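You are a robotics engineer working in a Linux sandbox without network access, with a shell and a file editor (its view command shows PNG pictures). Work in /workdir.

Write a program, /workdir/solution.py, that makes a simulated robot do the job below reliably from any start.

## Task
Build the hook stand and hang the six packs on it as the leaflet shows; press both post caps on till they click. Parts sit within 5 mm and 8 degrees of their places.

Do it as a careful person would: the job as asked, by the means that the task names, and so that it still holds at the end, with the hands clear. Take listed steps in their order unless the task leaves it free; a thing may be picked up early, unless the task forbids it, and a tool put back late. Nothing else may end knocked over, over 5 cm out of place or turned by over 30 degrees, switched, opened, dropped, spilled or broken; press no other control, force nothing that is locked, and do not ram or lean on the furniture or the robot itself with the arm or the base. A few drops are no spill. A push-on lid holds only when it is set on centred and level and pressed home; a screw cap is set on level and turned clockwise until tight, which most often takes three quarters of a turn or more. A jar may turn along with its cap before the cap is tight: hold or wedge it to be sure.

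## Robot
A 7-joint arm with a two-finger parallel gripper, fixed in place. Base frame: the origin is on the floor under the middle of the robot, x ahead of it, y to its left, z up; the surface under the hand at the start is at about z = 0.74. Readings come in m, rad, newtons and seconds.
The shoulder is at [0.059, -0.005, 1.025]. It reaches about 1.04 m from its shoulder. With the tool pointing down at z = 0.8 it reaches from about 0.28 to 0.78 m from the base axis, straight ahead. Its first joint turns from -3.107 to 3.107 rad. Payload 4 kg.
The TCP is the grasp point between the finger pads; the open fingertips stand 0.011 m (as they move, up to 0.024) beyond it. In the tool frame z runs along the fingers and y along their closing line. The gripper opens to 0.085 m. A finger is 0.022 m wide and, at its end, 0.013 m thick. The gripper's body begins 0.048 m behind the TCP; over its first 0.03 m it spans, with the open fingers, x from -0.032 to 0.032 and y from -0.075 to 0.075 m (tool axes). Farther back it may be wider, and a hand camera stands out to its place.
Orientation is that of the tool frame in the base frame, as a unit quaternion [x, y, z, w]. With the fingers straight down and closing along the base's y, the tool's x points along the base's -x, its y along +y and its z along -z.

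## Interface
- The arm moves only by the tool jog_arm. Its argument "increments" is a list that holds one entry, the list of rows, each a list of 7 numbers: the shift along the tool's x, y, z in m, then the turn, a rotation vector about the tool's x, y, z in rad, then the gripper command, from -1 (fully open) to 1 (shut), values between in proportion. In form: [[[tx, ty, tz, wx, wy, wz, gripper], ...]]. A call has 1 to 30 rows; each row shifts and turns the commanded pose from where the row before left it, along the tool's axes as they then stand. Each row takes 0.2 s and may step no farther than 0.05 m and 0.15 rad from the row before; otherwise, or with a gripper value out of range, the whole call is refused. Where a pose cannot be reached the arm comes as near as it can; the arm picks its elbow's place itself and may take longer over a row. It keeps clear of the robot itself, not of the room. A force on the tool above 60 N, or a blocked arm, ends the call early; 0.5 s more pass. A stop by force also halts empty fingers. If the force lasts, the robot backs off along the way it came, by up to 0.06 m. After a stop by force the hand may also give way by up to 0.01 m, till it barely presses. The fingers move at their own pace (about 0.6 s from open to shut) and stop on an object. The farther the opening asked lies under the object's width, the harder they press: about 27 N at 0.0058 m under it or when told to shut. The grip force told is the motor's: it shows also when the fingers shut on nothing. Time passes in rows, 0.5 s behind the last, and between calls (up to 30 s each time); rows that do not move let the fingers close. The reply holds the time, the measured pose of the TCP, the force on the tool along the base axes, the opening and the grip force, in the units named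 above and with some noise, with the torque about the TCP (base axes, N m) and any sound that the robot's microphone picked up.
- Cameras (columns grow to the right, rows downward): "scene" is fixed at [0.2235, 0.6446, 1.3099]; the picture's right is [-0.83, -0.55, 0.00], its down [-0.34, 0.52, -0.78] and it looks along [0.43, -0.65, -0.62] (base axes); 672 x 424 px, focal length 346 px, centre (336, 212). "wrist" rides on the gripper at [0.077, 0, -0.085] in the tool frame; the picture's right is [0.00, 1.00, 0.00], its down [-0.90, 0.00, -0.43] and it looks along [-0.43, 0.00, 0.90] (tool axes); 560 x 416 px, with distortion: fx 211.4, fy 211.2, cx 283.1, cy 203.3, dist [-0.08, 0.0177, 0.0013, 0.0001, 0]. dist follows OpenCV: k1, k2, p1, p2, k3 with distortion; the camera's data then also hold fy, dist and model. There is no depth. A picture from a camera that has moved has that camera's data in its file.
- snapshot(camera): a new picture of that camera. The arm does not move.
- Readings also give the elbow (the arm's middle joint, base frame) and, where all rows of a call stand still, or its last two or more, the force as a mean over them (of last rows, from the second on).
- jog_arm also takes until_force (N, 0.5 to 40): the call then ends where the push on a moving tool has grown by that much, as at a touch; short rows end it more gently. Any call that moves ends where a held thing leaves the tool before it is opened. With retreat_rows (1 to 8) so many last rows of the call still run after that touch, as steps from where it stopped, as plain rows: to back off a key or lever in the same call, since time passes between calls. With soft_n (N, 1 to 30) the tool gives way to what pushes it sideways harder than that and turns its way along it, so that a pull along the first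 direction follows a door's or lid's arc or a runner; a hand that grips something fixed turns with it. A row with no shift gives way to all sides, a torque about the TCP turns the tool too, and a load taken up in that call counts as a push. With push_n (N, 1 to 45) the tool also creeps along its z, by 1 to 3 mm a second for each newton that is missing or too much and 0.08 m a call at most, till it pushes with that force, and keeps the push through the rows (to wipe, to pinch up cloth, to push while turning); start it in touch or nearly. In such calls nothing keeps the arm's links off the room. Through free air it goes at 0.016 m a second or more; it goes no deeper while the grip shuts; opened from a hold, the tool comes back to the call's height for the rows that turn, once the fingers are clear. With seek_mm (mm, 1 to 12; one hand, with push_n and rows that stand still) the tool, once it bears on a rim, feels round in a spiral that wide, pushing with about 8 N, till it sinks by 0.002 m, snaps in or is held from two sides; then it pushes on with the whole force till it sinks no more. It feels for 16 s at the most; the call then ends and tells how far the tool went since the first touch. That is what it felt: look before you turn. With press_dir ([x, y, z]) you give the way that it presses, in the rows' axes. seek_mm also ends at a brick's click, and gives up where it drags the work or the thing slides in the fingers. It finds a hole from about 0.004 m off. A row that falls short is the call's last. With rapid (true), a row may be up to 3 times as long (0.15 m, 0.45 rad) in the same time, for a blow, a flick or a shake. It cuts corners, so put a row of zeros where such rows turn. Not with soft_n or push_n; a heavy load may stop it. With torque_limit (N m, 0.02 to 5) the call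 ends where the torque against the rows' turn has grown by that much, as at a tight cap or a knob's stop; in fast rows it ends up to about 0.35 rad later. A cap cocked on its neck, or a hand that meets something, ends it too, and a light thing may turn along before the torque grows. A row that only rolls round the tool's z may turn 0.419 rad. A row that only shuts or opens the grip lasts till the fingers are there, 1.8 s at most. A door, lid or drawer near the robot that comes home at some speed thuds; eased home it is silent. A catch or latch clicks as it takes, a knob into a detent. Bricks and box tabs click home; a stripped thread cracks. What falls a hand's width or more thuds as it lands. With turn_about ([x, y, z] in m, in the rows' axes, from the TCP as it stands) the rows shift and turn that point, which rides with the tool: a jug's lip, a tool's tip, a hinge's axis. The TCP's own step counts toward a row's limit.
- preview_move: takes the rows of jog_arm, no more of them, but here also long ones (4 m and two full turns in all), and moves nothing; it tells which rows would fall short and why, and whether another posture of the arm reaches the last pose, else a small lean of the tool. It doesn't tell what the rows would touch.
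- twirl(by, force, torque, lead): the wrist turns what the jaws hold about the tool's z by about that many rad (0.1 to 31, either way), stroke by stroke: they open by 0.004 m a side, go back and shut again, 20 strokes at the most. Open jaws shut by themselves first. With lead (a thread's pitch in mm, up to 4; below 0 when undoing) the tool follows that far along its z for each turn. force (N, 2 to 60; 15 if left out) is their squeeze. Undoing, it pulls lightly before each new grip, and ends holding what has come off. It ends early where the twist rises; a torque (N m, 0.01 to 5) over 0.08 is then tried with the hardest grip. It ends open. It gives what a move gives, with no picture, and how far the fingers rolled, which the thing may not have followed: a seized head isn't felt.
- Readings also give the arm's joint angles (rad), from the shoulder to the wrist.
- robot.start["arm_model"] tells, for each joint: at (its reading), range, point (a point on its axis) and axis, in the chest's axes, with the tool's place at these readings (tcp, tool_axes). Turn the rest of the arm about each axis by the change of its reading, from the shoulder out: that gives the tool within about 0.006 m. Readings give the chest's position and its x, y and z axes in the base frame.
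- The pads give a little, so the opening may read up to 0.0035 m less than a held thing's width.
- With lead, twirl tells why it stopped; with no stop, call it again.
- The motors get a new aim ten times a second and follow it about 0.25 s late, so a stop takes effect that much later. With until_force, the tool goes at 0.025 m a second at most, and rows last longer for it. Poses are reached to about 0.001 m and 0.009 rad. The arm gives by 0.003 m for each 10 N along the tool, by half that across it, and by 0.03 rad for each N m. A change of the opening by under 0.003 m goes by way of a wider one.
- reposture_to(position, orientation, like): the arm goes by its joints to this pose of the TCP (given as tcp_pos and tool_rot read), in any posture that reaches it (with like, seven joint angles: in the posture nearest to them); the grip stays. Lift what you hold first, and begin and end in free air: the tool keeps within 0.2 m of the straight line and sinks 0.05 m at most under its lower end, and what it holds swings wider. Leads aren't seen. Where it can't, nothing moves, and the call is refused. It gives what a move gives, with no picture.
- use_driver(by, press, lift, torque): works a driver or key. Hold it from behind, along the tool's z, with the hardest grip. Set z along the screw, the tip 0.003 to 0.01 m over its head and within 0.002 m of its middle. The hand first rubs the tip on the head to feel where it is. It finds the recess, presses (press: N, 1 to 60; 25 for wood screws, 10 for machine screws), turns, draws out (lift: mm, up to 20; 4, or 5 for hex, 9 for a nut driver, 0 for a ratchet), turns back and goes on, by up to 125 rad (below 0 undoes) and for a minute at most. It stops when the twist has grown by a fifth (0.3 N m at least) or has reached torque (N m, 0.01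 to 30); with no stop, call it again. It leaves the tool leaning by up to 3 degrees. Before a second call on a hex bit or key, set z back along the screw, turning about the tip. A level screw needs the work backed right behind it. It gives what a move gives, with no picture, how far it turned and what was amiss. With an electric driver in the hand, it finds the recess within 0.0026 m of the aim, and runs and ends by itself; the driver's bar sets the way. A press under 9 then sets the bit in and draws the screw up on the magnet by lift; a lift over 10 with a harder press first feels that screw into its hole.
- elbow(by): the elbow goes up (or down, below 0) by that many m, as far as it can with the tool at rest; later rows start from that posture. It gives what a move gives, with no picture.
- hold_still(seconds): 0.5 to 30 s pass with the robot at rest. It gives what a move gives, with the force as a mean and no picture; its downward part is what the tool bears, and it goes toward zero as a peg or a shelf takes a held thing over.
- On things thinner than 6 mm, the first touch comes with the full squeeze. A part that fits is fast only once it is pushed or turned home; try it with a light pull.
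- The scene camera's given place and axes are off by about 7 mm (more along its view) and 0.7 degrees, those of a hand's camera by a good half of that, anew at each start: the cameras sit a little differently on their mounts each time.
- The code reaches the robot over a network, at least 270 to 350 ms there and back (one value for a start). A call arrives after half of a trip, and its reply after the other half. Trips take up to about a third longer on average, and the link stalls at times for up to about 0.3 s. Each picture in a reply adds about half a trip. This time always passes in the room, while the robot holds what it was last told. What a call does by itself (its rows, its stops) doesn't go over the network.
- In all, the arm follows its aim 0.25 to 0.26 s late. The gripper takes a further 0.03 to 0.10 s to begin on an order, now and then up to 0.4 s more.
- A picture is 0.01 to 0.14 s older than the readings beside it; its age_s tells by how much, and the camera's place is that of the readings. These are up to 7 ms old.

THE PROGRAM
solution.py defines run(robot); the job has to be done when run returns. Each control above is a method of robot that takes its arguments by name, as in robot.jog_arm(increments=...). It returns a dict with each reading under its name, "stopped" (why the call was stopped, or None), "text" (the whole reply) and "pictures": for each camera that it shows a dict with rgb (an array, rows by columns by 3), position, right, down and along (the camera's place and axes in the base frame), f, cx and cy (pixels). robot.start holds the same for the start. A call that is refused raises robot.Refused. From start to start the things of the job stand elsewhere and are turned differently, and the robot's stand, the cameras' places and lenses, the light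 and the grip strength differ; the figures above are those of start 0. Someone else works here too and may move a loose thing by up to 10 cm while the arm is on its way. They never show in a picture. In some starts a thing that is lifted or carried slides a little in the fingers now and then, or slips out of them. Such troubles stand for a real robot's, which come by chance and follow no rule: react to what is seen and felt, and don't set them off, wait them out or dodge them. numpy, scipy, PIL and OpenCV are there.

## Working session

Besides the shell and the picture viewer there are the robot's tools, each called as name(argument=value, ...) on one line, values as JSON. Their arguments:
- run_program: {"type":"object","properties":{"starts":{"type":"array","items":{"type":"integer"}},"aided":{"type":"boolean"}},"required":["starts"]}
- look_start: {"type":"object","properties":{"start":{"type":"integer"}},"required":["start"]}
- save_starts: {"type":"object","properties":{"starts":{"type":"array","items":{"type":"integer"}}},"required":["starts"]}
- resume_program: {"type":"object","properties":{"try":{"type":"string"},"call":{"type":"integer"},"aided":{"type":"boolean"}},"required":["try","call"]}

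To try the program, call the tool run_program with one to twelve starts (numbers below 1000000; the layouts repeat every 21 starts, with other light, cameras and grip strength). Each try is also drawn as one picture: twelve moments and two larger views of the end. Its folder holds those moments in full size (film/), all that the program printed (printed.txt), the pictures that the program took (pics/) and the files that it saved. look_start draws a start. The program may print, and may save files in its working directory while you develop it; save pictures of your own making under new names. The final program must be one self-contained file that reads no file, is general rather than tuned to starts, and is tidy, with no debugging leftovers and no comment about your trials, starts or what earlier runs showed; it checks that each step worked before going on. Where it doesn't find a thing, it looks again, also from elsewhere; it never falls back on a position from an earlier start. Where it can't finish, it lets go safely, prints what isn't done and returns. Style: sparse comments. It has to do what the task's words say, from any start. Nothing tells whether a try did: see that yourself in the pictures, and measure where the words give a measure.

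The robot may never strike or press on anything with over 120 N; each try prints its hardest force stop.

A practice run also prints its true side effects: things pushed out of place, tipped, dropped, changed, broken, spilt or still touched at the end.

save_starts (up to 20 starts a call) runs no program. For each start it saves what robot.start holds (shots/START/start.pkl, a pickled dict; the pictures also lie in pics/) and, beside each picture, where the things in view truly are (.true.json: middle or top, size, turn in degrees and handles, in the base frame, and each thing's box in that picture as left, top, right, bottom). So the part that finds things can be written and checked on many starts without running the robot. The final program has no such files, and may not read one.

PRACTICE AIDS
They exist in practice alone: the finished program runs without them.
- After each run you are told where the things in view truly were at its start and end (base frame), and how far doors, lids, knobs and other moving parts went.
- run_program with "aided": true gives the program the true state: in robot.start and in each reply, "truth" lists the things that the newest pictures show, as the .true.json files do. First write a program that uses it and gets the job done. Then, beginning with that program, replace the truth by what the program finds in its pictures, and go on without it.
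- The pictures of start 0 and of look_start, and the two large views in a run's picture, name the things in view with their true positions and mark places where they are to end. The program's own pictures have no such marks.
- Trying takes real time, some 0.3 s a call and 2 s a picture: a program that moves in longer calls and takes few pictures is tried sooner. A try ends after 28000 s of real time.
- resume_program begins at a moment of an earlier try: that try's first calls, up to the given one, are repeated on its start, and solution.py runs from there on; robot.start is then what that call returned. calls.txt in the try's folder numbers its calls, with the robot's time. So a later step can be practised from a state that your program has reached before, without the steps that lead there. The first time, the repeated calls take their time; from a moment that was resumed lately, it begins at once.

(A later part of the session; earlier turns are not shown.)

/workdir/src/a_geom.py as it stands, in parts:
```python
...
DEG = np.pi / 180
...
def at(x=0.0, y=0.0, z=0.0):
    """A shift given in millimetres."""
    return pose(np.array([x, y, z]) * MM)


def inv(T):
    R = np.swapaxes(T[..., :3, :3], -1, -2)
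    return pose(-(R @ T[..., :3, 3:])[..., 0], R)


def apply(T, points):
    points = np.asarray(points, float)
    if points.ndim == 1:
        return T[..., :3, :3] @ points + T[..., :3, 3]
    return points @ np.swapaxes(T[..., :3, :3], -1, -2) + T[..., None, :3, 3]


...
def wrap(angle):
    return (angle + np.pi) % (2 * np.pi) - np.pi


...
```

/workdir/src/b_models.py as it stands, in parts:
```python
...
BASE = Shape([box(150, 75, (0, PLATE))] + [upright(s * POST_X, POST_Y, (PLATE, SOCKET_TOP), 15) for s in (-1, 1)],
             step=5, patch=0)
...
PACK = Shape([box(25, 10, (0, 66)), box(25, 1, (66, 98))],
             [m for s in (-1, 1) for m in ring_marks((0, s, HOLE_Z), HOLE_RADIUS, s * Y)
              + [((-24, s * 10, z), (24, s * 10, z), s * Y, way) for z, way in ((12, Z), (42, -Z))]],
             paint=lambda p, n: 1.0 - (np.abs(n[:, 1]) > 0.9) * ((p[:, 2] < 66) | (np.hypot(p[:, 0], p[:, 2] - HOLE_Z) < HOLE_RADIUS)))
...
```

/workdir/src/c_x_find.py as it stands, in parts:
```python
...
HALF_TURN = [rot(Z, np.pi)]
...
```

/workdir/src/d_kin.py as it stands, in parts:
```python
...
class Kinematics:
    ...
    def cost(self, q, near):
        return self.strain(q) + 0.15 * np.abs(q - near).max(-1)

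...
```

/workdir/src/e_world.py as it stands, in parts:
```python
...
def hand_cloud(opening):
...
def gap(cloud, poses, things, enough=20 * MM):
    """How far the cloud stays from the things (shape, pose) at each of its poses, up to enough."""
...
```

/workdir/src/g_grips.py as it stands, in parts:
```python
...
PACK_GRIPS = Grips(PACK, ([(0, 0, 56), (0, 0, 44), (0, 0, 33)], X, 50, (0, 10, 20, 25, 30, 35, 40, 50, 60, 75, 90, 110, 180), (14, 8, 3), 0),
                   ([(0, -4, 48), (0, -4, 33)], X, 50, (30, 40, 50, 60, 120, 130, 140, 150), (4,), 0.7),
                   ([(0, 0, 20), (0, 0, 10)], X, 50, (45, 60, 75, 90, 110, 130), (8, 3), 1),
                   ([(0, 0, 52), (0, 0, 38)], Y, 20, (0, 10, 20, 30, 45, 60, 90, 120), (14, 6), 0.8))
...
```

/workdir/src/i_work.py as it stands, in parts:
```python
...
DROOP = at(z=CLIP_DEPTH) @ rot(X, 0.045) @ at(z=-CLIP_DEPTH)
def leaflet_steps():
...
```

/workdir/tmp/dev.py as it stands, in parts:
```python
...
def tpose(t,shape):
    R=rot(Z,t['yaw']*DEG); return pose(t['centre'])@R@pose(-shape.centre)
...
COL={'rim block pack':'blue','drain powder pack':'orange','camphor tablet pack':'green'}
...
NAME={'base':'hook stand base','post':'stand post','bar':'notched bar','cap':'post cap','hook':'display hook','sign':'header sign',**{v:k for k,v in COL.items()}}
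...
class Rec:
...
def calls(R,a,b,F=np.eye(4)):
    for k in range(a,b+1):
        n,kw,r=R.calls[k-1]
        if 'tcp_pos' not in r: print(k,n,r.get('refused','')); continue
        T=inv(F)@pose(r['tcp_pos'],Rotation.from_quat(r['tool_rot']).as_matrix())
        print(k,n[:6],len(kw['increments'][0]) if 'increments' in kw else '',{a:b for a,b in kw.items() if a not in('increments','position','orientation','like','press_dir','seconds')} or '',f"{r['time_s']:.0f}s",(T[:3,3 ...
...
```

```bash
cd /workdir; sed -n 270,520p src/i_work.py; cat tmp/dev.py; cat tmp/lg.sh
```

```text
# ---------------------------------------------------------------- the job

class Slot:
    """A place on the stand: the kind of part, where it ends in the stand's frame, and how far above it sets off."""

    def __init__(self, step, name, x, y, z, rise=0):
        self.step, self.kind, self.goal, self.rise = step, KINDS[name], at(x, y, z), rise
        self.part, self.done = None, False


POST_Z, BAR_Z, CAP_Z, CLIP_Z, PACK_Z = 8, 157, 191, 159, 79
COLUMNS = (('blue', -80), ('orange', 0), ('green', 80))
CLIPPED = dict(loose=(1.5, 1, 1, 1, 1, 2), pivot=Z * CLIP_DEPTH * MM)
DROOP = at(z=CLIP_DEPTH) @ rot(X, 0.045) @ at(z=-CLIP_DEPTH)


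def leaflet_steps():
    return ([Slot('a post', 'post', x, POST_Y, POST_Z, 52) for x in (-POST_X, POST_X)]
            + [Slot('the notched bar', 'bar', 0, POST_Y, BAR_Z, 56)]
            + [Slot('a post cap', 'cap', x, POST_Y, CAP_Z, 25) for x in (-POST_X, POST_X)]
            + [Slot('a hook', 'hook', x, POST_Y, CLIP_Z, 40) for _, x in COLUMNS]
            + [Slot(f'the {row} {colour} pack', colour, x, y, PACK_Z)
               for row, y in (('rear', 8), ('front', -26)) for colour, x in COLUMNS]
            + [Slot('the header sign', 'sign', 0, POST_Y, CLIP_Z, 42)])


class Job(Handling):
    def __init__(self, robot):
        super().__init__(robot)
        self.slots = leaflet_steps()

    def hook_of(self, slot):
        return next(s for s in self.slots if s.kind.name == 'hook' and s.goal[0, 3] == slot.goal[0, 3])

    def way_in(self, slot):
        goal = self.stand @ slot.goal
        if slot.rise:
            return np.array([lifted(goal, slot.rise), goal])
        root, bend, tip = apply(self.hook_of(slot).part.T, ROD * MM)
        R = axes_from(Z, np.cross(root - bend, Z))
        rest = root + (bend - root) * ((goal[:3, 3] - root) @ self.stand[:3, 1]) / ((bend - root) @ self.stand[:3, 1])
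        holes = [tip - R[:, 1] * 35 * MM, tip - R[:, 1] * 3 * MM, bend + Z * MM, rest, rest - Z * (HOLE_RADIUS - ROD_RADIUS - 1) * MM]
        return np.array([pose(hole, R) @ at(z=-HOLE_Z) for hole in holes])

    def way_out(self, part):
        """The path by which a part came to where it is; one that sits badly on the stand goes back as it went on."""
        if not part.slot:
            return upward(part.T)
        path = np.array([part.kind.aligned(T, part.T) for T in self.way_in(part.slot)])
        if part.slot.rise:
            return np.array([lifted(part.T, part.slot.rise), part.T])
        return np.array([*path[:3], lifted(part.T, 4), part.T])

    def beside(self, path, part):
        """The loose parts near a path."""
        points = apply(path, part.kind.body.centre)
        return [other for other in self.loose(part) if not other.lost and other.kind.name != 'post'
                and np.linalg.norm(points - other.centre, axis=1).min() < 0.1 + other.kind.body.radius]

    def fetch(self, slot):
        """Gets a part for the slot into the hand, held so that it can go in."""
        def effort(part):
            if part.lost:
                return 60
            pick = self.pick_costs(part, upward(part.T))[0]
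            return min((pick + place_cost).min(), pick.min() + 8, 50)

        kind, way_in, part = slot.kind, self.way_in(slot), slot.part
        for _ in range(8):
            place_cost = self.grip_costs(kind, way_in, self.obstacles(slot.part))[0]
            if part is None:
                choice = [part for part in self.loose() if part.kind is kind]
                part = min(choice, key=effort) if len(choice) > 1 else choice[0]
            if not part.slot:
                self.locate(part)
                self.check_neighbours(part)
            place_cost = self.grip_costs(kind, way_in, self.obstacles(part))[0]
            near = self.beside(way_in, part)
            blockers = [other for other in near if gap(shape_cloud(kind.body), way_in, [(other.kind.body, other.T)]).min() < 8 * MM]
            if blockers or near and place_cost.min() > 6:
                self.make_room(blockers or near, way_in[-1, :3, 3])
                continue
            if not np.isfinite(place_cost).any():
                raise Trouble('the hand cannot get to its place')
            path = self.way_out(part)
            cost, hold, stop = self.plan(part, path, place_cost)
            note('plan', kind.name, cost, hold[0], stop is not None, np.isfinite(place_cost).sum(), place_cost.min())  #dbg
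            if not np.isfinite(cost):
                self.make_room(self.beside(path, part), part.centre)
                continue
            self.pick(part, path, *hold)
            if stop is None:
                return
            self.set_down(stop)
        raise Trouble('the part cannot be brought to hand')

    def push_in(self, slot, tools):
        """Pushes the held part down into its slot; says whether it got to the bottom."""
        def short():
            return arm.T[2, 3] - tools[-1, 2, 3]

        arm, cap = self.arm, slot.kind.name == 'cap'
        arm.clicked = False
        arm.line(lifted(tools[-1], -6), until_force=22 if cap else 10, step=0.004)
        note('in', bool(arm.stopped), twist(inv(tools[-1]) @ arm.T) * 1000, short() * 1000, arm.force, arm.clicked)  #dbg
        if short() > 3 * MM and not arm.clicked:
            arm.jog(np.zeros((3, 6)), push_n=14, seek_mm=5, press_dir=(-arm.T[2, :3]).tolist())
            note('seek', arm.stopped, short() * 1000, arm.force, arm.clicked, arm.reply['text'][-200:])  #dbg
        return arm.clicked and cap or short() < (6 if cap else 3.5) * MM

    def thread(self, tools):
        """Runs the held pack along its hook; says whether it got to its place."""
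        arm = self.arm
        before = between(tools[0], tools[1], 4)[2]
        if arm.line(before, until_force=3):
            arm.settle(before, [0 * X, apply(arm.load[1], Z * HOLE_Z * MM)])
        arm.line(*tools[1:], until_force=3, step=0.005)
        note('thread', arm.stopped, (arm.T[:3, 3] - tools[-1, :3, 3]) @ self.stand[:3, :3] * 1000, arm.force)  #dbg
        return np.linalg.norm(arm.T[:2, 3] - tools[-1, :2, 3]) < 2.5 * MM

    def seat(self, slot):
        arm, kind, sure = self.arm, slot.kind, False
        for _ in range(4):
            twin = self.bring(self.way_in(slot), kind.twins)
            pic = arm.look()
            self.check_hold(pic)
            if not sure and not self.check_stand([pic]):
                sure = True
                continue
            tools = self.way_in(slot) @ twin @ inv(arm.load[1])
            arm.line(tools[0], until_force=5)
            if slot.rise:
                arm.settle(tools[0], [0 * X, arm.load[1][:3, 3]])
            if self.push_in(slot, tools) if slot.rise else self.thread(tools):
                slot.part, self.held.slot = self.held, slot
                return self.release()
            arm.pause()
            behind = [T for T in tools[-2::-1] if slot.rise or (T[:3, 3] - arm.T[:3, 3]) @ self.stand[:3, 1] < 0]
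            arm.line(*behind, until_force=15, step=0.01)
            sure = False
        raise Trouble('the part does not go in')

    def press(self, slot):
        """Presses a cap home with the shut fingertips."""
        arm, grip = self.arm, at(z=20 + finger_tip(0)) @ rot(X, np.pi)
        paths = upward(self.stand @ slot.goal) @ np.array(ROUND)[:, None]
        cost, q = hold_costs(arm, paths, grip[None], [0], self.obstacles(slot.part))
        k = cost[:, 0].argmin()
        if not np.isfinite(cost[k, 0]):
            raise Trouble('the cap is out of reach')
        arm.fingers(0)
        arm.approach(paths[k, 0] @ grip, q[k, 0])
        arm.line(lifted(paths[k, 1], -14) @ grip, until_force=35, step=0.004)
        note('press', arm.stopped, (arm.T[2, 3] - (paths[k, 1] @ grip)[2, 3]) * 1000, arm.force, arm.clicked)  #dbg
        arm.line(paths[k, 0] @ grip)

    def verify(self, slot, pics):
        """Sees whether a part sits in its slot; one that is not there at all is lost."""
        kind, part = slot.kind, slot.part
        goal = self.way_in(slot)[-1] @ (DROOP if kind.name == 'hook' else np.eye(4))
        for again in (False, True):
            if again:
                pics = pics + self.portraits(part, 2, 0.8, pics)
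            judge = self.judge(kind, pics, part)
            T, mark = judge.trim(goal, pics, **(CLIPPED if kind.name == 'hook' else {}))
            far, angle = kind.off(T, goal)
            note('placed', kind.name, mark, far * 1000, angle / DEG, twist(inv(goal) @ T) * 1000, part=(part, T))  #dbg
            if mark > 0.2 and far < 3.5 * MM and angle < 6 * DEG:
                part.T = T if kind.name == 'hook' else goal
                return True
        part.T, part.pics = T, pics
        if mark < 0.2:
            self.vacate(part)
            part.T, part.last = None, part.centre
        return False

    def fill(self, slot):
        for attempt in range(6):
            try:
                note('---', slot.step)  #dbg
                self.fetch(slot)
                self.seat(slot)
                if slot.kind.name == 'cap' and not self.arm.clicked:
                    self.press(slot)
                if self.verify(slot, self.portraits(slot.part, 2, 0.7)):
                    slot.done = True
                    return
            except Trouble as trouble:
                note('TROUBLE', trouble, self.arm.stopped)  #dbg
                self.empty_hand()
                if attempt == 3: break  #dbg
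        if slot.kind.body is PACK and not slot.part: return note('GIVEN UP', slot.step)  #dbg
        raise Trouble(f'{slot.step} would not go to its place')

    def clear_site(self):
        """Moves away the parts that could not be gripped once the stand is up."""
        for part in self.loose():
            for _ in range(3):
                if part.lost or part.kind.name in ('post', 'bar', 'sign'):
                    break
                free, built = (self.grip_costs(part.kind, upward(part.T), self.fixed + [(BASE, self.stand)] + site)[0].min()
                               for site in ([], [(SITE, self.stand)]))
                note('site', part.kind.name, free, built)  #dbg
                if built <= free + 2.5:
                    break
                try:
                    self.make_room([part], self.stand[:3, 3])
                except Trouble as trouble:
                    note('TROUBLE', trouble, self.arm.stopped)  #dbg
                    self.empty_hand()

    def build(self):
        self.clear_site()
        for slot in self.slots:
            self.fill(slot)
        self.review()

    def review(self):
        middle = apply(self.stand, Z * 0.14)
        pics = self.views(*[(middle + self.stand[:3, 0] * x, 0.28, dict(wish=self.stand[:3, :3] @ (12 * x, -1, 1))) for x in (-0.06, 0, 0.06)])
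        for slot in self.slots:  #dbg
            if slot.part:  #dbg
                T, mark = self.judge(slot.kind, pics, slot.part).trim(slot.part.T, pics)  #dbg
                note('review', slot.kind.name, mark, slot.kind.off(T, slot.part.T)[0] * 1000, part=(slot.part, T))  #dbg

    def withdraw(self):
        """Lets go of what is held and takes the hand up, clear of everything."""
        self.empty_hand()
        if self.stand is not None:
            self.arm.view(self.stand[:3, 3], 0.48)


def run(robot):
    job = Job(robot)
    try:
        job.survey()
        job.build()
    except Trouble as trouble:
        print(f'Stopped: {trouble}. Not done:', ', '.join(slot.step for slot in job.slots if not slot.done))
    try:
        job.withdraw()
    except Trouble as trouble:
        print(f'The hand could not be taken clear: {trouble}.')
import sys,glob,pickle,json,time,os
import numpy as np,cv2
for f in sorted(glob.glob('/workdir/src/*.py')): exec(compile(open(f).read(),f,'exec'))
BASE_LOOKS=[(BASE,'dark'),(STRIP,'yellow')]
def tpose(t,shape):
    R=rot(Z,t['yaw']*DEG); return pose(t['centre'])@R@pose(-shape.centre)
def load(run):
    d=pickle.load(open(glob.glob(f'/workdir/runs/{run}/data.pkl')[0],'rb'))
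    L=Lens(); P=[Picture(x['pic'],L,x['opening']*1000) for x in d['data']]
    ms=np.array([twist(inv(MOUNT)@inv(x['tool'])@p.given) for x,p in zip(d['data'],P)]); L.mount=MOUNT@untwist(ms.mean(0)); L.ms=ms
    return d,L,P
def draw(im,pic,shape,T,s=1,col=(255,0,255),colour=None,off=(0,0)):
    pts,sl,o,st=edge_matches(shape,colour,T,pic,2)
    for (u,v),q in zip((pic.pixels(pts)+.5-off)*s-.5,st): cv2.circle(im,(int(u*16),int(v*16)),12,col if q>.1 else (0,255,255),-1,16,4)
def wire(im,pic,solids,T,s=1,col=(255,0,255),off=(0,0)):
    for so in solids:
        for a,b,n,m in so.edges:
            if n@m>0.9: continue
            uv=(pic.pixels(apply(T,np.linspace(a,b,8)))+.5-off)*s-.5; uv=uv[(np.abs(uv)<4000).all(1)]
            if len(uv)>1: cv2.polylines(im,[(uv*16).astype(np.int32)],False,col,1,16,4)
def big(pic,s): return cv2.resize(pic.raw,None,fx=s,fy=s,interpolation=cv2.INTER_CUBIC)
def crop(pic,items,size=400,pad=1.3,wires=False,gamma=1):
    sh,T=items[0][:2]; uv=pic.pixels(apply(T,sh.corners)); uv=uv[(np.abs(uv)<2000).all(1)]
    if not len(uv): return np.zeros((size,size,3),np.uint8)
    c=(uv.min(0)+uv.max(0))/2; w=min(max(np.ptp(uv,axis=0).max()*pad,30),560); s=size/w; off=c-w/2
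    im=cv2.warpAffine(pic.raw,np.array([[s,0,(.5-off[0])*s-.5],[0,s,(.5-off[1])*s-.5]]),(size,size),flags=cv2.INTER_CUBIC)
    if gamma!=1: im=(255*(im/255.)**gamma).astype(np.uint8)
    for it in items:
        if wires or not hasattr(it[0],'edge'): wire(im,pic,it[0].solids,it[1],s,off=off)
        else: draw(im,pic,it[0],it[1],s,colour=it[2] if len(it)>2 else None,off=off)
    return im
def tile(ims,n,f='/workdir/tmp/a.png'):
    h=max(i.shape[0] for i in ims); w=max(i.shape[1] for i in ims); M=np.zeros((-(-len(ims)//n)*h,n*w,3),np.uint8)
    for k,i in enumerate(ims): M[k//n*h:k//n*h+i.shape[0],k%n*w:k%n*w+i.shape[1]]=i
    cv2.imwrite(f,M[:,:,::-1])
def fpic(f,L=None,op=85):
    j=json.load(open(f.replace('.png','.json'))); j['rgb']=cv2.imread(f)[:,:,::-1]; return Picture(j,L or Lens(),op)
np.set_printoptions(suppress=True,precision=3,linewidth=170)
RUNS=(0,1,2,3,5,7,10,14,15,17,18,20)
def things(d):
    th={}
    for tl in [d['truth']]+[x['truth'] for x in d['data']]:
        for t in tl:
            for k in th:
                if k[0]==t['name'] and np.linalg.norm(np.array(k[1])-t['centre'])<0.006: break
            else: th[t['name'],tuple(t['centre'])]=t
    return list(th.values())
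COL={'rim block pack':'blue','drain powder pack':'orange','camphor tablet pack':'green'}
def prep(n,cal=True):
    d,L,P=load(f'007_start{n}'); th=things(d)
    B=[tpose(t,BASE) for t in th if 'base' in t['name']][0]
    balance(L,P,Area(dict(pickle.load(open(f'/workdir/tmp/found{n}.pkl','rb')))['tray'],(-0.2, 0.18), (-0.76, -0.12)).points(3))
    f=f'/workdir/tmp/fix{n}.pkl'
    if cal:
        if not os.path.exists(f):
            B,=calibrate(L,[(BASE_LOOKS,B)],[p for p in P if np.linalg.norm(p.T[:3,3]-B[:3,3])<.56]); pickle.dump((L.fix,B),open(f,'wb'))
        L.fix,B=pickle.load(open(f,'rb'))
    return d,L,P,th,B
NAME={'base':'hook stand base','post':'stand post','bar':'notched bar','cap':'post cap','hook':'display hook','sign':'header sign',**{v:k for k,v in COL.items()}}
def err(kind,T,th):
    c=apply(T,kind.body.centre); ts=[t for t in th if t['name']==NAME[kind.name]]
    if not ts: return '?'
    t=min(ts,key=lambda t:np.linalg.norm(c-t['centre'])); e=(c-t['centre'])*1000
    if np.linalg.norm(e)>40: return 'FALSE'+str((c*1000).round().astype(int))
    return f"{e[0]:.0f},{e[1]:.0f},{e[2]:.0f} t{np.arccos(np.clip(T[2,2],-1,1))/DEG:.0f}/{t['tilt']:.0f}"
def zoom(p,c,mm,size,img=None):
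    uv=p.pixels(np.array([c]))[0]; w=211*mm*MM/np.linalg.norm(p.T[:3,3]-c); s=size/w; off=uv-w/2
    img=np.clip(p.raw*p.lens.gain,0,255).astype(np.uint8) if img is None else img
    return cv2.warpAffine(img,np.array([[s,0,(.5-off[0])*s-.5],[0,s,(.5-off[1])*s-.5]]),(size,size),flags=cv2.INTER_CUBIC),s,off
note=lambda *a,**k:None
class Rec:
    def __init__(s,run):
        s.d=pickle.load(open(glob.glob(f'/workdir/runs/{run}/rec.pkl')[-1],'rb')); s.calls,s.events=s.d['calls'],s.d['events']
        s.snaps=[k+1 for k,c in enumerate(s.calls) if c[0]=='snapshot']; s.L=Lens(); s.cache={}
        e=s.events[-1]; s.L.fix,s.L.gain=e['fix'],e['gain']
    def pic(s,k):
        if k not in s.cache:
            r=s.calls[k-1][2]; p=dict(list(r['pictures'].values())[0]); p['rgb']=cv2.imdecode(p['rgb'],1)
            s.cache[k]=Picture(p,s.L,s.calls[k-2][2].get('opening',.085)*1000); s.cache[k].truth=r.get('truth'); s.cache[k].k=k
        return s.cache[k]
    def before(s,call,n): return [s.pic(k) for k in s.snaps if k<=call][-n:]
    def ev(s,what,name=None): return [e for e in s.events if e['what']==what and (name is None or e['part'] and e['part'][0]==name)]
    def th(s,pics=None): return things(dict(truth=[],data=[dict(truth=p.truth or []) for p in pics or [s.pic(k) for k in s.snaps[:16]]]))
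def col(p): return np.clip(p.raw*p.lens.gain,0,255).astype(np.uint8)
def restore(R,e):
    class F: start=R.d['start']; Refused=RuntimeError
    j=Job(F); j.arm.lens=R.L; R.L.fix,R.L.gain=e['fix'],e['gain']
    j.stand,j.tray,j.board,j.leaflet=e['stand'],e['tray'],e['board'],e['leaflet']; j.set_fixtures()
    for name,T,s,h,*l in e['parts']:
        p=Part(KINDS[name],T,last=l[0] if l else None); j.parts.append(p)
        if s is not None: p.slot=j.slots[s]; p.slot.part=p
        if h: j.held=p; j.arm.load=e['load'] if e['load'] is None else (p.kind.body,e['load'])
    j.arm.T,j.arm.q=e['T'],np.array(e['q']); j.arm.opening=[c[2]['opening'] for c in R.calls[:e['call']] if 'opening' in c[2]][-1]*1000
    return j
def calls(R,a,b,F=np.eye(4)):
    for k in range(a,b+1):
        n,kw,r=R.calls[k-1]
        if 'tcp_pos' not in r: print(k,n,r.get('refused','')); continue
        T=inv(F)@pose(r['tcp_pos'],Rotation.from_quat(r['tool_rot']).as_matrix())
        print(k,n[:6],len(kw['increments'][0]) if 'increments' in kw else '',{a:b for a,b in kw.items() if a not in('increments','position','orientation','like','press_dir','seconds')} or '',f"{r['time_s']:.0f}s",(T[:3,3]*1000).round(1),'z',T[:3,2].round(2),'x',T[:3,0].round(2),'F',r['contact_force'],'op',round(r['opening']*1000,1),(r['stopped'] or '')[:40],r.get('heard') or '')
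def tr(R,k,name):
    return [(np.round(np.array(t['centre'])*1000).tolist(),t['tilt'],t['yaw']) for t in R.calls[k-1][2].get('truth') or [] if t['name']==NAME[name]]
#!/bin/bash
# lg.sh run from-pattern n
sed -n "/$2/,\$p" /workdir/runs/$1/log.txt | head -${3:-40} | sed 's/stopped in row \([0-9]*\): the force on the tool changed[^[]*/STOP\1 /; s/ c[0-9]* w[0-9]*//; s/\(\.[0-9]\)[0-9][0-9] /\1 /g' | cut -c1-${4:-150}
```

```bash
cd /workdir; cp -r src tmp/src_bak4; cat tmp/t19.py; export OMP_NUM_THREADS=1 OPENBLAS_NUM_THREADS=1; python tmp/t19.py 012_start110 012_start112 2>&1 | cut -c1-220 | head -90
```

```text
exec(open('tmp/dev.py').read())
for run in sys.argv[1:]:
    R=Rec(run); B=[t for c in R.calls for t in c[2].get('truth') or [] if t['name']==NAME['base']][0]; F=inv(tpose(B,BASE)); out=[]
    for e in R.ev('placed'):
        th=R.calls[e['call']-1][2].get('truth') or []
        def g(n): return [(apply(F,t['centre'])*1000,t['tilt'],wrap((t['yaw']-B['yaw'])*2*DEG)/2/DEG) for t in th if t['name']==NAME[n] and t['centre'][2]>.84]
        if e['part'][0]=='post': continue
        b=g('bar'); h=sorted(g('hook'),key=lambda x:x[0][0])
        out.append(f"{e['part'][0][:2]}:"+(f"{b[0][0][0]:.0f},{b[0][0][1]:.1f}" if b else '?')+('/'+','.join(f"{x[1]:.0f}" for x in h) if h else ''))
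    print(run,*out)
    print('   ',*[f"{n[:2]}({p[0]:.0f},{p[1]:.0f},{p[2]:.0f} t{t:.0f} y{y:.0f})" for n in ('hook','blue','orange','green','sign') for p,t,y in g(n)])
012_start110 ba:-1,40.3 ca:-1,40.3 ca:-1,40.3 ho:-1,39.6/2 ho:-1,38.9/3,3 ho:-1,38.9/3,3,3 bl:-1,38.2/4,4,4 or:-1,38.2/4,4,4 gr:-1,37.5/4,4,4 bl:-1,37.5/4,4,4 bl:-1,37.5/4,4,4 bl:-1,36.1/5,5,5 or:-1,36.1/5,5,5 gr:-1,36.1
    ho(80,-12,176 t5 y1) ho(-80,-14,176 t5 y1) ho(-1,-13,176 t5 y1) bl(-80,-28,123 t2 y1) bl(-80,4,125 t1 y1) or(-1,5,125 t1 y1) or(-1,-25,123 t1 y7) gr(80,-26,123 t2 y0) gr(80,6,125 t1 y1) si(-2,33,208 t3 y1)
012_start112 ba:-1,40.4 ca:-1,40.4 ca:-1,40.4 ho:-1,40.4/2 ho:-0,39.6/3,3 ho:-0,39.6/4,4,4 bl:-1,38.9/3,3,3 bl:-1,38.9/3,3,3 bl:-1,38.9/4,4,4 or:-1,38.9/4,4,4 gr:-1,38.9/4,4,4 or:-0,38.2/4,4,4 gr:-0,36.8/5,5,5 si:-0,36.8
    ho(1,-11,176 t5 y0) ho(80,-11,176 t5 y0) ho(-80,-12,176 t5 y0) bl(-80,6,125 t1 y15) or(1,-29,123 t1 y11) or(0,7,125 t1 y1) gr(80,-24,123 t1 y1) gr(79,7,125 t1 y1) si(1,35,208 t3 y0)
```

```bash
cd /workdir; export OMP_NUM_THREADS=1 OPENBLAS_NUM_THREADS=1; cat > tmp/t21.py <<'E'
exec(open('tmp/dev.py').read())
for run in sys.argv[1:]:
    R=Rec(run); B=[t for c in R.calls for t in c[2].get('truth') or [] if t['name']==NAME['base']][0]; F=inv(tpose(B,BASE))
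    print(run); prev={}
    for k,c in enumerate(R.calls):
        for t in c[2].get('truth') or []:
            if t['name'] in COL and c[0]=='snapshot':
                p=apply(F,t['centre'])*1000
                if 110<p[2]<135 and -45<p[1]<20 and abs(p[0])<100:
                    key=(COL[t['name']],'rear' if p[1]>-11 else 'front'); y=wrap((t['yaw']-B['yaw'])*2*DEG)/2/DEG
                    if key not in prev or abs(prev[key][0]-y)>2.5 or abs(prev[key][1]-p[1])>3.5:
                        if key in prev or abs(y)>3: print('  ',k+1,key,p.round(),f"yaw {y:.0f} tilt {t['tilt']}", 'first' if key not in prev else '')
                        prev[key]=(y,p[1])
E
python tmp/t21.py 012_start110 012_start112 012_start123 012_start106 012_start109 012_start115 012_start119 012_start105 2>&1 | cut -c1-200
```

```text
012_start110
   699 ('orange', 'front') [  0. -25. 123.] yaw 7 tilt 1 
   797 ('blue', 'rear') [-79.   3. 125.] yaw 1 tilt 1 
   884 ('orange', 'rear') [ -1.   5. 125.] yaw 1 tilt 1 
012_start112
   542 ('blue', 'rear') [-80.   7. 126.] yaw 17 tilt 1 
   789 ('orange', 'front') [  1. -29. 123.] yaw 11 tilt 1 
012_start123
   707 ('orange', 'rear') [ -1.   9. 126.] yaw 8 tilt 2 
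012_start106
   858 ('blue', 'front') [-80. -29. 123.] yaw 1 tilt 1 
   896 ('blue', 'front') [-80. -25. 123.] yaw 0 tilt 1 
012_start109
   635 ('green', 'rear') [ 80.   9. 126.] yaw 0 tilt 1 
   792 ('blue', 'front') [-80. -29. 123.] yaw 0 tilt 1 
012_start115
012_start119
   630 ('orange', 'rear') [ -0.  -3. 125.] yaw -1 tilt 1 
   692 ('orange', 'rear') [ -0.   8. 126.] yaw -1 tilt 1 
012_start105
   595 ('blue', 'front') [-81. -29. 123.] yaw 0 tilt 1 
   671 ('green', 'front') [ 81. -31. 123.] yaw -14 tilt 1 first
   710 ('green', 'front') [ 81. -33. 122.] yaw 1 tilt 1 
```

```bash
cd /workdir; export OMP_NUM_THREADS=1 OPENBLAS_NUM_THREADS=1; awk '$1>=490 && $1<=560' runs/012_start112/log.txt | cut -c1-200; cat > tmp/t22.py <<'E'
exec(open('tmp/dev.py').read())
R=Rec(sys.argv[1]); e=R.events[-1]
calls(R,int(sys.argv[2]),int(sys.argv[3]),e['stand'])
E
python tmp/t22.py 012_start112 520 543 | cut -c1-200
```

```text
492 1133s c159 w28 in hand 0.37 [0.1 0.0 0.2 -0.1 -4.7 -0.1] 0.31 [-0.6 0.0 0.4 -0.0 -49.5 -0.1]  <err -0.8,-0.9,-0.1 t0/1>
492 1133s c159 w28 stand 0.85 1.49 [0.041 1.350 0.005 -0.003 -0.004 0.994] 
496 1143s c159 w28 thread None [-0.514 0.639 -0.753] [-0.200 -0.200 -1.300] 
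508 1175s c163 w29 placed blue 0.68 1.63 0.87 [-0.3 0.3 -1.6 9.8 3.8 10.9]  <err -1.7,0.1,0.6 t1/1>
508 1175s c163 w29 --- the rear orange pack 
516 1198s c167 w29 inspect orange 0.82 0.81  <err -1.2,-0.5,-0.0 t0/0>
516 1198s c168 w29 plan orange 2.30 3 False 7 1.67 
521 1210s c169 w30 pick orange 3 0.60 [0.8 11.4] [-0.3 0.3 0.0 5.2 -0.2 -0.2]  <err -1.1,-0.8,0.0 t0/0>
524 1216s c169 w30 grip None 50 49.10 30.30 [0.000 0.400 -0.300] [-0.1 0.2 -0.4 -2.0 -0.3 -1.8] 
530 1232s c172 w30 in hand 0.37 [0.0 0.0 0.1 0.1 -3.5 0.1] 0.44 [-1.4 0.0 0.9 -0.2 -25.7 0.3]  <err -1.5,0.2,-0.6 t0/0>
530 1232s c172 w30 stand 0.89 0.30 [0.208 -0.203 -0.004 -0.001 0.001 -0.141] 
534 1241s c172 w31 thread None [-0.776 -0.680 0.202] [-1.000 -0.200 -0.200] 
546 1268s c175 w31 placed orange 0.83 3.34 1.29 [0.0 1.4 -3.3 18.0 -4.0 -12.9]  <err -1.0,-0.9,-1.1 t1/1>
546 1268s c175 w31 --- the rear green pack 
554 1289s c180 w31 inspect green 0.47 0.47  <err -1.4,-1.4,-0.5 t10/10>
554 1289s c181 w31 plan green 5.45 9 False 2 2.66 
560 1310s c182 w32 pick green 9 0.58 [0.9 16.4] [-0.3 0.0 -0.3 -2.2 10.6 14.4]  <err -1.3,-1.1,-0.7 t9/10>
520 hold_s   1210s [-450.1 -154.4  133.8] z [ 0.    0.01 -1.  ] x [-0.89  0.46  0.  ] F [-0.6, -0.1, 0.0] op 71.9  
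521 snapshot 
522 jog_ar 1  1212s [-449.7 -154.3  119.5] z [ 0.    0.01 -1.  ] x [-0.89  0.46  0.  ] F [0.2, 0.0, -0.6] op 71.9  
523 jog_ar 5 {'until_force': 5} 1214s [-449.5 -154.2   74. ] z [ 0.    0.01 -1.  ] x [-0.89  0.46  0.  ] F [-0.3, -0.8, -0.1] op 71.9  
524 jog_ar 1  1216s [-449.4 -154.    74.3] z [ 0.  0. -1.] x [-0.89  0.46  0.  ] F [0.0, 0.4, -0.3] op 49.1  
525 jog_ar 5 {'until_force': 15} 1219s [-449.3 -154.4  119.4] z [ 0.  0. -1.] x [-0.89  0.46  0.  ] F [0.8, 0.1, 0.1] op 49.1  
526 repost   1225s [-368.7 -184.4  386.3] z [-0.29  0.17 -0.94] x [-0.82  0.47  0.34] F [0.2, 0.2, 0.0] op 49.1  
527 repost   1228s [  0.5 -95.7 240.7] z [ 0.  0. -1.] x [-0.01  1.    0.  ] F [-0.7, 1.0, 0.4] op 49.1  
528 repost   1230s [  0.1 -94.6 161. ] z [ 0.  0. -1.] x [-0.01  1.    0.  ] F [0.4, -0.2, -0.3] op 49.1  
529 hold_s   1232s [  0.3 -94.7 161.2] z [ 0.  0. -1.] x [-0.01  1.    0.  ] F [0.4, 0.1, -0.6] op 49.1  
530 snapshot 
531 jog_ar 1 {'until_force': 5} 1233s [  0.3 -94.7 161.2] z [ 0.  0. -1.] x [-0.01  1.    0.  ] F [-0.2, -0.1, -0.6] op 49.1  
532 jog_ar 1 {'until_force': 3} 1235s [ -0.2 -70.2 161.3] z [ 0.  0. -1.] x [-0.01  1.    0.  ] F [0.8, 0.5, 0.0] op 49.1  
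533 jog_ar 2  1236s [ -0.1 -70.2 161.4] z [-0.01  0.01 -1.  ] x [-0.01  1.    0.01] F [0.0, -0.4, -1.3] op 49.1  
534 jog_ar 19 {'until_force': 3} 1241s [ -1.2   8.6 154.3] z [ 0.    0.01 -1.  ] x [-0.01  1.    0.01] F [-1.0, -0.2, -0.2] op 49.1  
535 jog_ar 1  1242s [ -1.3   8.7 154.2] z [ 0.  0. -1.] x [-0.01  1.    0.  ] F [0.3, -0.4, 0.1] op 58.5  
536 jog_ar 3 {'until_force': 8} 1244s [ -1.6   9.  178.6] z [ 0.  0. -1.] x [-0.01  1.    0.  ] F [0.1, 0.5, -0.3] op 58.5  
537 jog_ar 2  1245s [ -1.6   8.5 213.6] z [ 0.  0. -1.] x [-0.01  1.    0.  ] F [1.2, -0.9, 0.5] op 58.5  
538 jog_ar 1  1247s [ -1.7   8.7 212.3] z [ 0.  0. -1.] x [-0.01  1.    0.  ] F [0.5, 0.3, -0.5] op 85.2  
539 repost   1249s [ -2.7   9.8 263.6] z [ 0.    0.01 -1.  ] x [-0.01  1.    0.01] F [0.2, 0.1, 0.1] op 85.2  
540 repost   1255s [ 13.5  33.8 200.3] z [ 0.06 -0.33 -0.94] x [-1.   -0.02 -0.06] F [-0.2, 0.7, -0.1] op 85.2  
541 hold_s   1256s [ 13.5  33.8 200.4] z [ 0.06 -0.33 -0.94] x [-1.   -0.02 -0.06] F [-0.3, 0.6, -0.7] op 85.2  
542 snapshot 
543 repost   1264s [ 10.6  38.8 386.6] z [-0.01  0.34 -0.94] x [0.11 0.94 0.33] F [0.4, -0.3, 0.2] op 85.2  
```

```bash
cd /workdir; export OMP_NUM_THREADS=1 OPENBLAS_NUM_THREADS=1; cat > tmp/t23.py <<'E'
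exec(open('tmp/dev.py').read())
G=PACK_GRIPS
S=leaflet_steps()
built=[(BASE,np.eye(4))]+[(s.kind.body,s.goal@(DROOP if s.kind.name=='hook' else np.eye(4))) for s in S[:8]]
packs=[(PACK,s.goal@at(z=-2)) for s in S[8:14]]
print(len(G.T))
for name,goal,things in (('rear mid',packs[1][1],built+[packs[0],packs[2]]),('front mid',packs[4][1],built+packs[:4]+[packs[5]])):
    print(name)
    for g,(T,w) in enumerate(zip(G.T,G.width)):
        best=None
        for tw in (np.eye(4),HALF_TURN[0]):
            E=goal@tw@T
            r=[gap(hand_cloud(w+o),np.array([E@at(z=-b) for b in (0,10,20,40)]),things).min()*1000 for o in (0,5,8)]
            if r[0]>1.5: print(g,'tw' if tw[0,0]<0 else '  ',w,(T[:3,3]*1000).round(),'z',E[:3,2].round(2),'cam',(E[:3,0]).round(1),np.round(r,1),round(G.cost[g],2))
E
python tmp/t23.py | cut -c1-150 | awk 'NR<90'
```

```text
302
rear mid
2    50 [ 0.  0. 74.] z [ 0.  0. -1.] cam [0. 1. 0.] [3.6 2.4 2.4] 0.5
2 tw 50 [ 0.  0. 74.] z [ 0.  0. -1.] cam [-0. -1.  0.] [3.6 2.4 2.4] 0.5
3    50 [ 0.  0. 74.] z [ 0.  0. -1.] cam [ 0. -1.  0.] [3.6 2.4 2.4] 0.5
3 tw 50 [ 0.  0. 74.] z [ 0.  0. -1.] cam [0. 1. 0.] [3.6 2.4 2.4] 0.5
5    50 [ 0. -3. 74.] z [ 0.    0.17 -0.98] cam [0.  1.  0.2] [2.7 2.5 1.6] 0.6
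9    50 [ 0. -6. 73.] z [ 0.    0.34 -0.94] cam [0.  0.9 0.3] [3.1 2.1 2.7] 0.71
10    50 [ 0. -6. 73.] z [ 0.    0.34 -0.94] cam [ 0.  -0.9 -0.3] [4.7 1.9 1.2] 0.71
12    50 [ 0. -6. 68.] z [ 0.    0.42 -0.91] cam [0.  0.9 0.4] [3.6 1.9 2.2] 0.51
13    50 [ 0. -6. 68.] z [ 0.    0.42 -0.91] cam [ 0.  -0.9 -0.4] [3.6 2.6 2.8] 0.51
14    50 [ 0. -8. 72.] z [ 0.    0.42 -0.91] cam [0.  0.9 0.4] [5.8 4.  4.3] 0.76
15    50 [ 0. -8. 72.] z [ 0.    0.42 -0.91] cam [ 0.  -0.9 -0.4] [5.8 4.7 4.9] 0.76
16    50 [ 0. -7. 67.] z [ 0.    0.5  -0.87] cam [0.  0.9 0.5] [7.4 5.3 5.6] 0.56
17    50 [ 0. -7. 67.] z [ 0.    0.5  -0.87] cam [ 0.  -0.9 -0.5] [7.4 5.8 5. ] 0.56
18    50 [ 0. -9. 72.] z [ 0.    0.5  -0.87] cam [0.  0.9 0.5] [7.9 7.2 5.7] 0.81
19    50 [ 0. -9. 72.] z [ 0.    0.5  -0.87] cam [ 0.  -0.9 -0.5] [8.  6.5 6.4] 0.81
20    50 [ 0. -4. 62.] z [ 0.    0.57 -0.82] cam [0.  0.8 0.6] [2.8 2.8 2.8] 0.37
22    50 [ 0. -8. 67.] z [ 0.    0.57 -0.82] cam [0.  0.8 0.6] [4.7 4.7 4.7] 0.62
23    50 [ 0. -8. 67.] z [ 0.    0.57 -0.82] cam [ 0.  -0.8 -0.6] [4.1 4.1 4.1] 0.62
24    50 [  0. -10.  71.] z [ 0.    0.57 -0.82] cam [0.  0.8 0.6] [6.7 6.7 6.7] 0.87
25    50 [  0. -10.  71.] z [ 0.    0.57 -0.82] cam [ 0.  -0.8 -0.6] [6.4 6.4 6.4] 0.87
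30    50 [  0. -12.  70.] z [ 0.    0.64 -0.77] cam [0.  0.8 0.6] [2.1 2.1 2.1] 0.92
31    50 [  0. -12.  70.] z [ 0.    0.64 -0.77] cam [ 0.  -0.8 -0.6] [1.8 1.8 1.8] 0.92
38    50 [ 0. -6. 60.] z [ 0.    0.87 -0.5 ] cam [0.  0.5 0.9] [1.7 1.7 1.7] 0.63
39    50 [ 0. -6. 60.] z [ 0.    0.87 -0.5 ] cam [ 0.  -0.5 -0.9] [1.7 1.7 1.7] 0.63
40    50 [  0. -11.  63.] z [ 0.    0.87 -0.5 ] cam [0.  0.5 0.9] [2. 2. 2.] 0.88
41    50 [  0. -11.  63.] z [ 0.    0.87 -0.5 ] cam [ 0.  -0.5 -0.9] [1.9 1.9 1.9] 0.88
42    50 [  0. -16.  65.] z [ 0.    0.87 -0.5 ] cam [0.  0.5 0.9] [2.1 2.1 2.1] 1.13
43    50 [  0. -16.  65.] z [ 0.    0.87 -0.5 ] cam [ 0.  -0.5 -0.9] [2. 2. 2.] 1.13
50    50 [ 0. -7. 56.] z [ 0.  1. -0.] cam [0. 0. 1.] [3.2 3.2 3.2] 0.94
50 tw 50 [ 0. -7. 56.] z [-0. -1. -0.] cam [-0. -0.  1.] [4.5 4.5 4.5] 0.94
51    50 [ 0. -7. 56.] z [ 0.  1. -0.] cam [ 0. -0. -1.] [4.1 4.1 4.1] 0.94
51 tw 50 [ 0. -7. 56.] z [-0. -1. -0.] cam [ 0.  0. -1.] [4.5 4.5 4.5] 0.94
52    50 [  0. -13.  56.] z [ 0.  1. -0.] cam [0. 0. 1.] [5.9 5.9 5.9] 1.19
52 tw 50 [  0. -13.  56.] z [-0. -1. -0.] cam [-0. -0.  1.] [4.5 4.5 4.5] 1.19
53    50 [  0. -13.  56.] z [ 0.  1. -0.] cam [ 0. -0. -1.] [6.3 6.3 6.3] 1.19
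53 tw 50 [  0. -13.  56.] z [-0. -1. -0.] cam [ 0.  0. -1.] [4.5 4.5 4.5] 1.19
54    50 [  0. -18.  56.] z [ 0.  1. -0.] cam [0. 0. 1.] [8.1 8.1 8.1] 1.44
54 tw 50 [  0. -18.  56.] z [-0. -1. -0.] cam [-0. -0.  1.] [4.5 4.5 4.5] 1.44
55    50 [  0. -18.  56.] z [ 0.  1. -0.] cam [ 0. -0. -1.] [8.3 8.3 8.3] 1.44
55 tw 50 [  0. -18.  56.] z [-0. -1. -0.] cam [ 0.  0. -1.] [4.5 4.5 4.5] 1.44
56    50 [ 0. -7. 54.] z [0.   0.94 0.34] cam [ 0.  -0.3  0.9] [9.8 8.7 8.9] 1.15
56 tw 50 [ 0. -7. 54.] z [-0.   -0.94  0.34] cam [0.  0.3 0.9] [9.8 8.7 8.9] 1.15
58    50 [  0. -12.  51.] z [0.   0.94 0.34] cam [ 0.  -0.3  0.9] [11.4 12.7 11.2] 1.4
58 tw 50 [  0. -12.  51.] z [-0.   -0.94  0.34] cam [0.  0.3 0.9] [11.4 12.7 11.2] 1.4
60    50 [  0. -17.  50.] z [0.   0.94 0.34] cam [ 0.  -0.3  0.9] [15.3 13.5 12.1] 1.65
60 tw 50 [  0. -17.  50.] z [-0.   -0.94  0.34] cam [0.  0.3 0.9] [15.3 13.5 12.1] 1.65
62    50 [ 0. -6. 61.] z [ 0.    0.34 -0.94] cam [0.  0.9 0.3] [1.6 1.4 0.4] 0.96
63    50 [ 0. -6. 56.] z [ 0.    0.42 -0.91] cam [0.  0.9 0.4] [3.6 1.9 2.2] 0.76
64    50 [ 0. -8. 60.] z [ 0.    0.42 -0.91] cam [ 0.  -0.9 -0.4] [5.8 4.7 4.9] 1.01
65    50 [ 0. -7. 55.] z [ 0.    0.5  -0.87] cam [0.  0.9 0.5] [2.3 2.3 2.3] 0.81
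67    50 [ 0. -9. 60.] z [ 0.    0.5  -0.87] cam [0.  0.9 0.5] [3.8 3.8 3.8] 1.06
68    50 [ 0. -9. 60.] z [ 0.    0.5  -0.87] cam [ 0.  -0.9 -0.5] [2.6 2.6 2.6] 1.06
80    50 [  0. -12.  58.] z [ 0.    0.64 -0.77] cam [ 0.  -0.8 -0.6] [1.6 1.6 1.6] 1.17
81    50 [ 0. -5. 49.] z [ 0.    0.77 -0.64] cam [0.  0.6 0.8] [1.8 1.8 1.8] 0.77
82    50 [ 0. -5. 49.] z [ 0.    0.77 -0.64] cam [ 0.  -0.6 -0.8] [1.5 1.5 1.5] 0.77
83    50 [  0. -10.  52.] z [ 0.    0.77 -0.64] cam [0.  0.6 0.8] [2. 2. 2.] 1.02
84    50 [  0. -10.  52.] z [ 0.    0.77 -0.64] cam [ 0.  -0.6 -0.8] [1.7 1.7 1.7] 1.02
85    50 [  0. -14.  56.] z [ 0.    0.77 -0.64] cam [0.  0.6 0.8] [3.5 3.5 3.5] 1.27
86    50 [  0. -14.  56.] z [ 0.    0.77 -0.64] cam [ 0.  -0.6 -0.8] [1.6 1.6 1.6] 1.27
89    50 [  0. -11.  51.] z [ 0.    0.87 -0.5 ] cam [0.  0.5 0.9] [2.6 2.6 2.6] 1.13
90    50 [  0. -11.  51.] z [ 0.    0.87 -0.5 ] cam [ 0.  -0.5 -0.9] [1.7 1.7 1.7] 1.13
91    50 [  0. -16.  53.] z [ 0.    0.87 -0.5 ] cam [0.  0.5 0.9] [2.9 2.9 2.9] 1.38
92    50 [  0. -16.  53.] z [ 0.    0.87 -0.5 ] cam [ 0.  -0.5 -0.9] [2.6 2.6 2.6] 1.38
93 tw 50 [ 0. -7. 46.] z [-0.   -0.97 -0.26] cam [-0.  -0.3  1. ] [5.1 5.1 5.1] 1.04
94 tw 50 [ 0. -7. 46.] z [-0.   -0.97 -0.26] cam [ 0.   0.3 -1. ] [5.2 5.1 5.4] 1.04
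95 tw 50 [  0. -13.  47.] z [-0.   -0.97 -0.26] cam [-0.  -0.3  1. ] [5.1 5.3 5.2] 1.29
96 tw 50 [  0. -13.  47.] z [-0.   -0.97 -0.26] cam [ 0.   0.3 -1. ] [5.2 5.4 5.2] 1.29
97 tw 50 [  0. -18.  49.] z [-0.   -0.97 -0.26] cam [-0.  -0.3  1. ] [5.1 5.4 5.2] 1.54
98 tw 50 [  0. -18.  49.] z [-0.   -0.97 -0.26] cam [ 0.   0.3 -1. ] [5.1 5.4 5.2] 1.54
99    50 [ 0. -7. 44.] z [ 0.  1. -0.] cam [0. 0. 1.] [10.6 10.4 10.6] 1.19
99 tw 50 [ 0. -7. 44.] z [-0. -1. -0.] cam [-0. -0.  1.] [11.4 10.4 10.8] 1.19
100    50 [ 0. -7. 44.] z [ 0.  1. -0.] cam [ 0. -0. -1.] [10.8 10.4 10.8] 1.19
100 tw 50 [ 0. -7. 44.] z [-0. -1. -0.] cam [ 0.  0. -1.] [11.4 10.4 10.8] 1.19
101    50 [  0. -13.  44.] z [ 0.  1. -0.] cam [0. 0. 1.] [14.1 13.5 13. ] 1.44
101 tw 50 [  0. -13.  44.] z [-0. -1. -0.] cam [-0. -0.  1.] [14.5 13.5 13. ] 1.44
102    50 [  0. -13.  44.] z [ 0.  1. -0.] cam [ 0. -0. -1.] [14.  13.5 13. ] 1.44
102 tw 50 [  0. -13.  44.] z [-0. -1. -0.] cam [ 0.  0. -1.] [14.5 13.5 13. ] 1.44
103    50 [  0. -18.  44.] z [ 0.  1. -0.] cam [0. 0. 1.] [17.  14.5 13. ] 1.69
103 tw 50 [  0. -18.  44.] z [-0. -1. -0.] cam [-0. -0.  1.] [16.5 14.5 13. ] 1.69
104    50 [  0. -18.  44.] z [ 0.  1. -0.] cam [ 0. -0. -1.] [15.6 14.5 13. ] 1.69
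104 tw 50 [  0. -18.  44.] z [-0. -1. -0.] cam [ 0.  0. -1.] [16.5 14.5 13. ] 1.69
105    50 [ 0. -7. 42.] z [0.   0.94 0.34] cam [ 0.  -0.3  0.9] [9.8 8.7 8.9] 1.4
105 tw 50 [ 0. -7. 42.] z [-0.   -0.94  0.34] cam [0.  0.3 0.9] [9.8 8.7 8.9] 1.4
107    50 [  0. -12.  39.] z [0.   0.94 0.34] cam [ 0.  -0.3  0.9] [11.4 12.7 11.2] 1.65
107 tw 50 [  0. -12.  39.] z [-0.   -0.94  0.34] cam [0.  0.3 0.9] [11.4 12.7 11.2] 1.65
109    50 [  0. -17.  38.] z [0.   0.94 0.34] cam [ 0.  -0.3  0.9] [15.3 13.5 12.1] 1.9
109 tw 50 [  0. -17.  38.] z [-0.   -0.94  0.34] cam [0.  0.3 0.9] [15.3 13.5 12.1] 1.9
```

```bash
cd /workdir; cat > tmp/lr.sh <<'E'
#!/bin/bash
# lr.sh run a b [width]
awk -v a=$2 -v b=$3 '($1+0>=a && $1+0<=b) || ($1+0==0 && p) {print; p=1; next} {p=0}' /workdir/runs/$1/log.txt | sed 's/stopped in row \([0-9]*\): the force on the tool changed[^[]*/STOP\1 /; s/ c[0-9]* w[0-9]*//; s/\(\.[0-9]\)[0-9][0-9]\([] ]\)/\1\2/g' | cut -c1-${4:-150}
E
chmod +x tmp/lr.sh; tmp/lr.sh 012_start119 590 800
```

```text
590 1367s grip None 50 49.50 41.00 [0.2 0.8 -0.1] [0.4 -0.2 0.3 0.9 2.9 -1.9] 
594 1375s in hand 0.42 [-0.0 -0.0 0.3 1.2 -6.2 -0.9] 0.48 [-0.5 0.0 0.9 3.8 -2.8 -3.3]  <err 0.1,0.8,-0.0 t0/1>
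594 1375s stand 0.79 2.47 [0.5 1.9 -0.0 -0.0 0.0 3.6] 
610 1418s stand anew 0.62 0.81 [-0.1 -0.3 0.0 -0.0 0.0 -2.6] 
617 1438s in hand 0.26 [0.1 0.0 0.1 -0.2 0.5 0.1] 0.48 [-5.4 0.0 8.0 -0.9 134.7 0.3]  <err -0.2,1.2,4.3 t0/1>
621 1448s thread None [0.3 0.9 0.7] [0.3 0.9 -0.6] 
634 1472s placed orange 0.50 9.43 3.46 [0.6 -11.5 -2.2 -49.0 -35.2 -3.5]  <err 0.9,-1.7,0.5 t3/1>
644 1504s placed orange 0.66 11.94 0.89 [0.5 -10.8 -3.1 14.1 -6.5 -1.2]  <err 0.5,1.0,-0.4 t1/1>
644 1504s --- the rear orange pack 
644 1504s plan orange 1.83 15 False 36 0.52 
648 1516s pick orange 15 0.66 [0.9 8.9] [0.0 0.0 0.1 -0.2 0.7 1.2]  <err 0.4,1.0,-0.2 t1/1>
653 1525s grip None 50 48.80 41.30 [-0.6 0.1 1.3] [-0.7 -0.1 0.7 -7.3 4.8 -1.6] 
657 1532s in hand 0.46 [-0.1 0.0 0.2 0.5 -6.0 -0.5] 0.48 [-0.7 0.0 0.8 1.6 1.6 -1.4]  <err 0.6,-0.3,0.4 t0/1>
657 1532s stand 0.81 2.08 [0.2 1.6 -0.0 -0.0 0.0 3.4] 
674 1588s stand anew 0.62 0.73 [-0.2 0.4 0.0 -0.0 -0.0 1.7] 
678 1596s in hand 0.45 [-0.0 0.0 0.1 0.1 -2.7 -0.2] 0.49 [-1.0 0.0 0.9 1.0 11.3 -0.9]  <err 0.3,0.0,0.2 t0/0>
683 1607s thread None [0.2 0.0 0.2] [-0.2 0.0 -1.3] 
697 1632s placed orange 0.74 2.47 1.20 [0.5 -0.4 -2.2 13.7 -7.6 -13.9]  <err 0.3,1.5,-0.4 t1/1>
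697 1632s --- the rear green pack 
705 1651s inspect green 0.57 0.57  <err 1.0,1.3,-0.0 t0/0>
705 1651s plan green 1.72 17 False 38 0.52 
710 1664s pick green 17 0.54 [0.8 12.7] [-0.0 -0.4 -0.1 -8.4 -2.6 -3.0]  <err 1.0,1.2,-0.2 t1/0>
714 1672s grip None 50 49.30 41.40 [0.6 -0.1 0.3] [0.8 0.7 -0.4 6.0 4.8 3.1] 
719 1684s in hand 0.32 [-0.3 0.0 0.1 0.1 -10.5 -0.1] 0.40 [-8.2 0.0 3.8 -0.1 142.7 0.1]  <err 1.1,1.1,0.9 t1/0>
719 1684s stand 0.82 1.38 [-0.0 1.1 -0.0 -0.0 -0.0 1.3] 
723 1693s thread None [0.3 -0.4 -1.1] [0.3 -0.6 -0.3] 
738 1726s placed green 0.60 2.43 1.44 [-0.8 2.4 -2.0 22.2 9.5 -7.0]  <err 0.4,0.4,-0.1 t1/1>
738 1726s --- the front blue pack 
746 1750s inspect blue 0.85 0.84  <err 0.5,0.8,-0.3 t1/0>
746 1750s plan blue 0.49 1 False 53 0.11 
751 1762s pick blue 1 0.67 [0.2 13.4] [0.1 0.0 -0.1 1.2 -0.3 0.5]  <err 0.4,0.8,-0.5 t0/0>
755 1770s grip None 50 52.00 40.90 [-1.4 -0.1 -0.2] [-0.0 -0.1 -0.1 -1.3 1.4 -1.1] 
761 1780s in hand 0.42 [-0.2 0.0 0.1 0.1 -3.1 -0.3] 0.48 [-1.2 0.0 0.7 0.2 8.7 -0.6]  <err 0.5,1.0,-0.9 t0/0>
761 1780s stand 0.87 1.23 [-0.5 0.7 -0.0 0.0 0.0 -2.2] 
765 1788s thread None [0.1 0.7 -0.1] [0.7 0.3 -0.9] 
777 1817s placed blue 0.60 2.56 0.84 [0.4 0.7 -2.5 8.9 -0.1 11.6]  <err 0.9,1.4,0.4 t1/1>
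777 1817s --- the front orange pack 
786 1840s inspect orange 0.66 0.66  <err 0.4,0.7,0.1 t0/0>
786 1840s plan orange 2.09 21 False 77 0.42 
792 1860s pick orange 21 0.61 [0.5 10.2] [-0.3 -0.4 -0.1 -7.1 -1.1 4.0]  <err 0.8,0.7,-0.0 t0/0>
797 1869s grip None 50 49.30 42.10 [0.3 -1.1 0.2] [-0.0 -0.5 -0.3 0.6 0.9 -1.4] 
```

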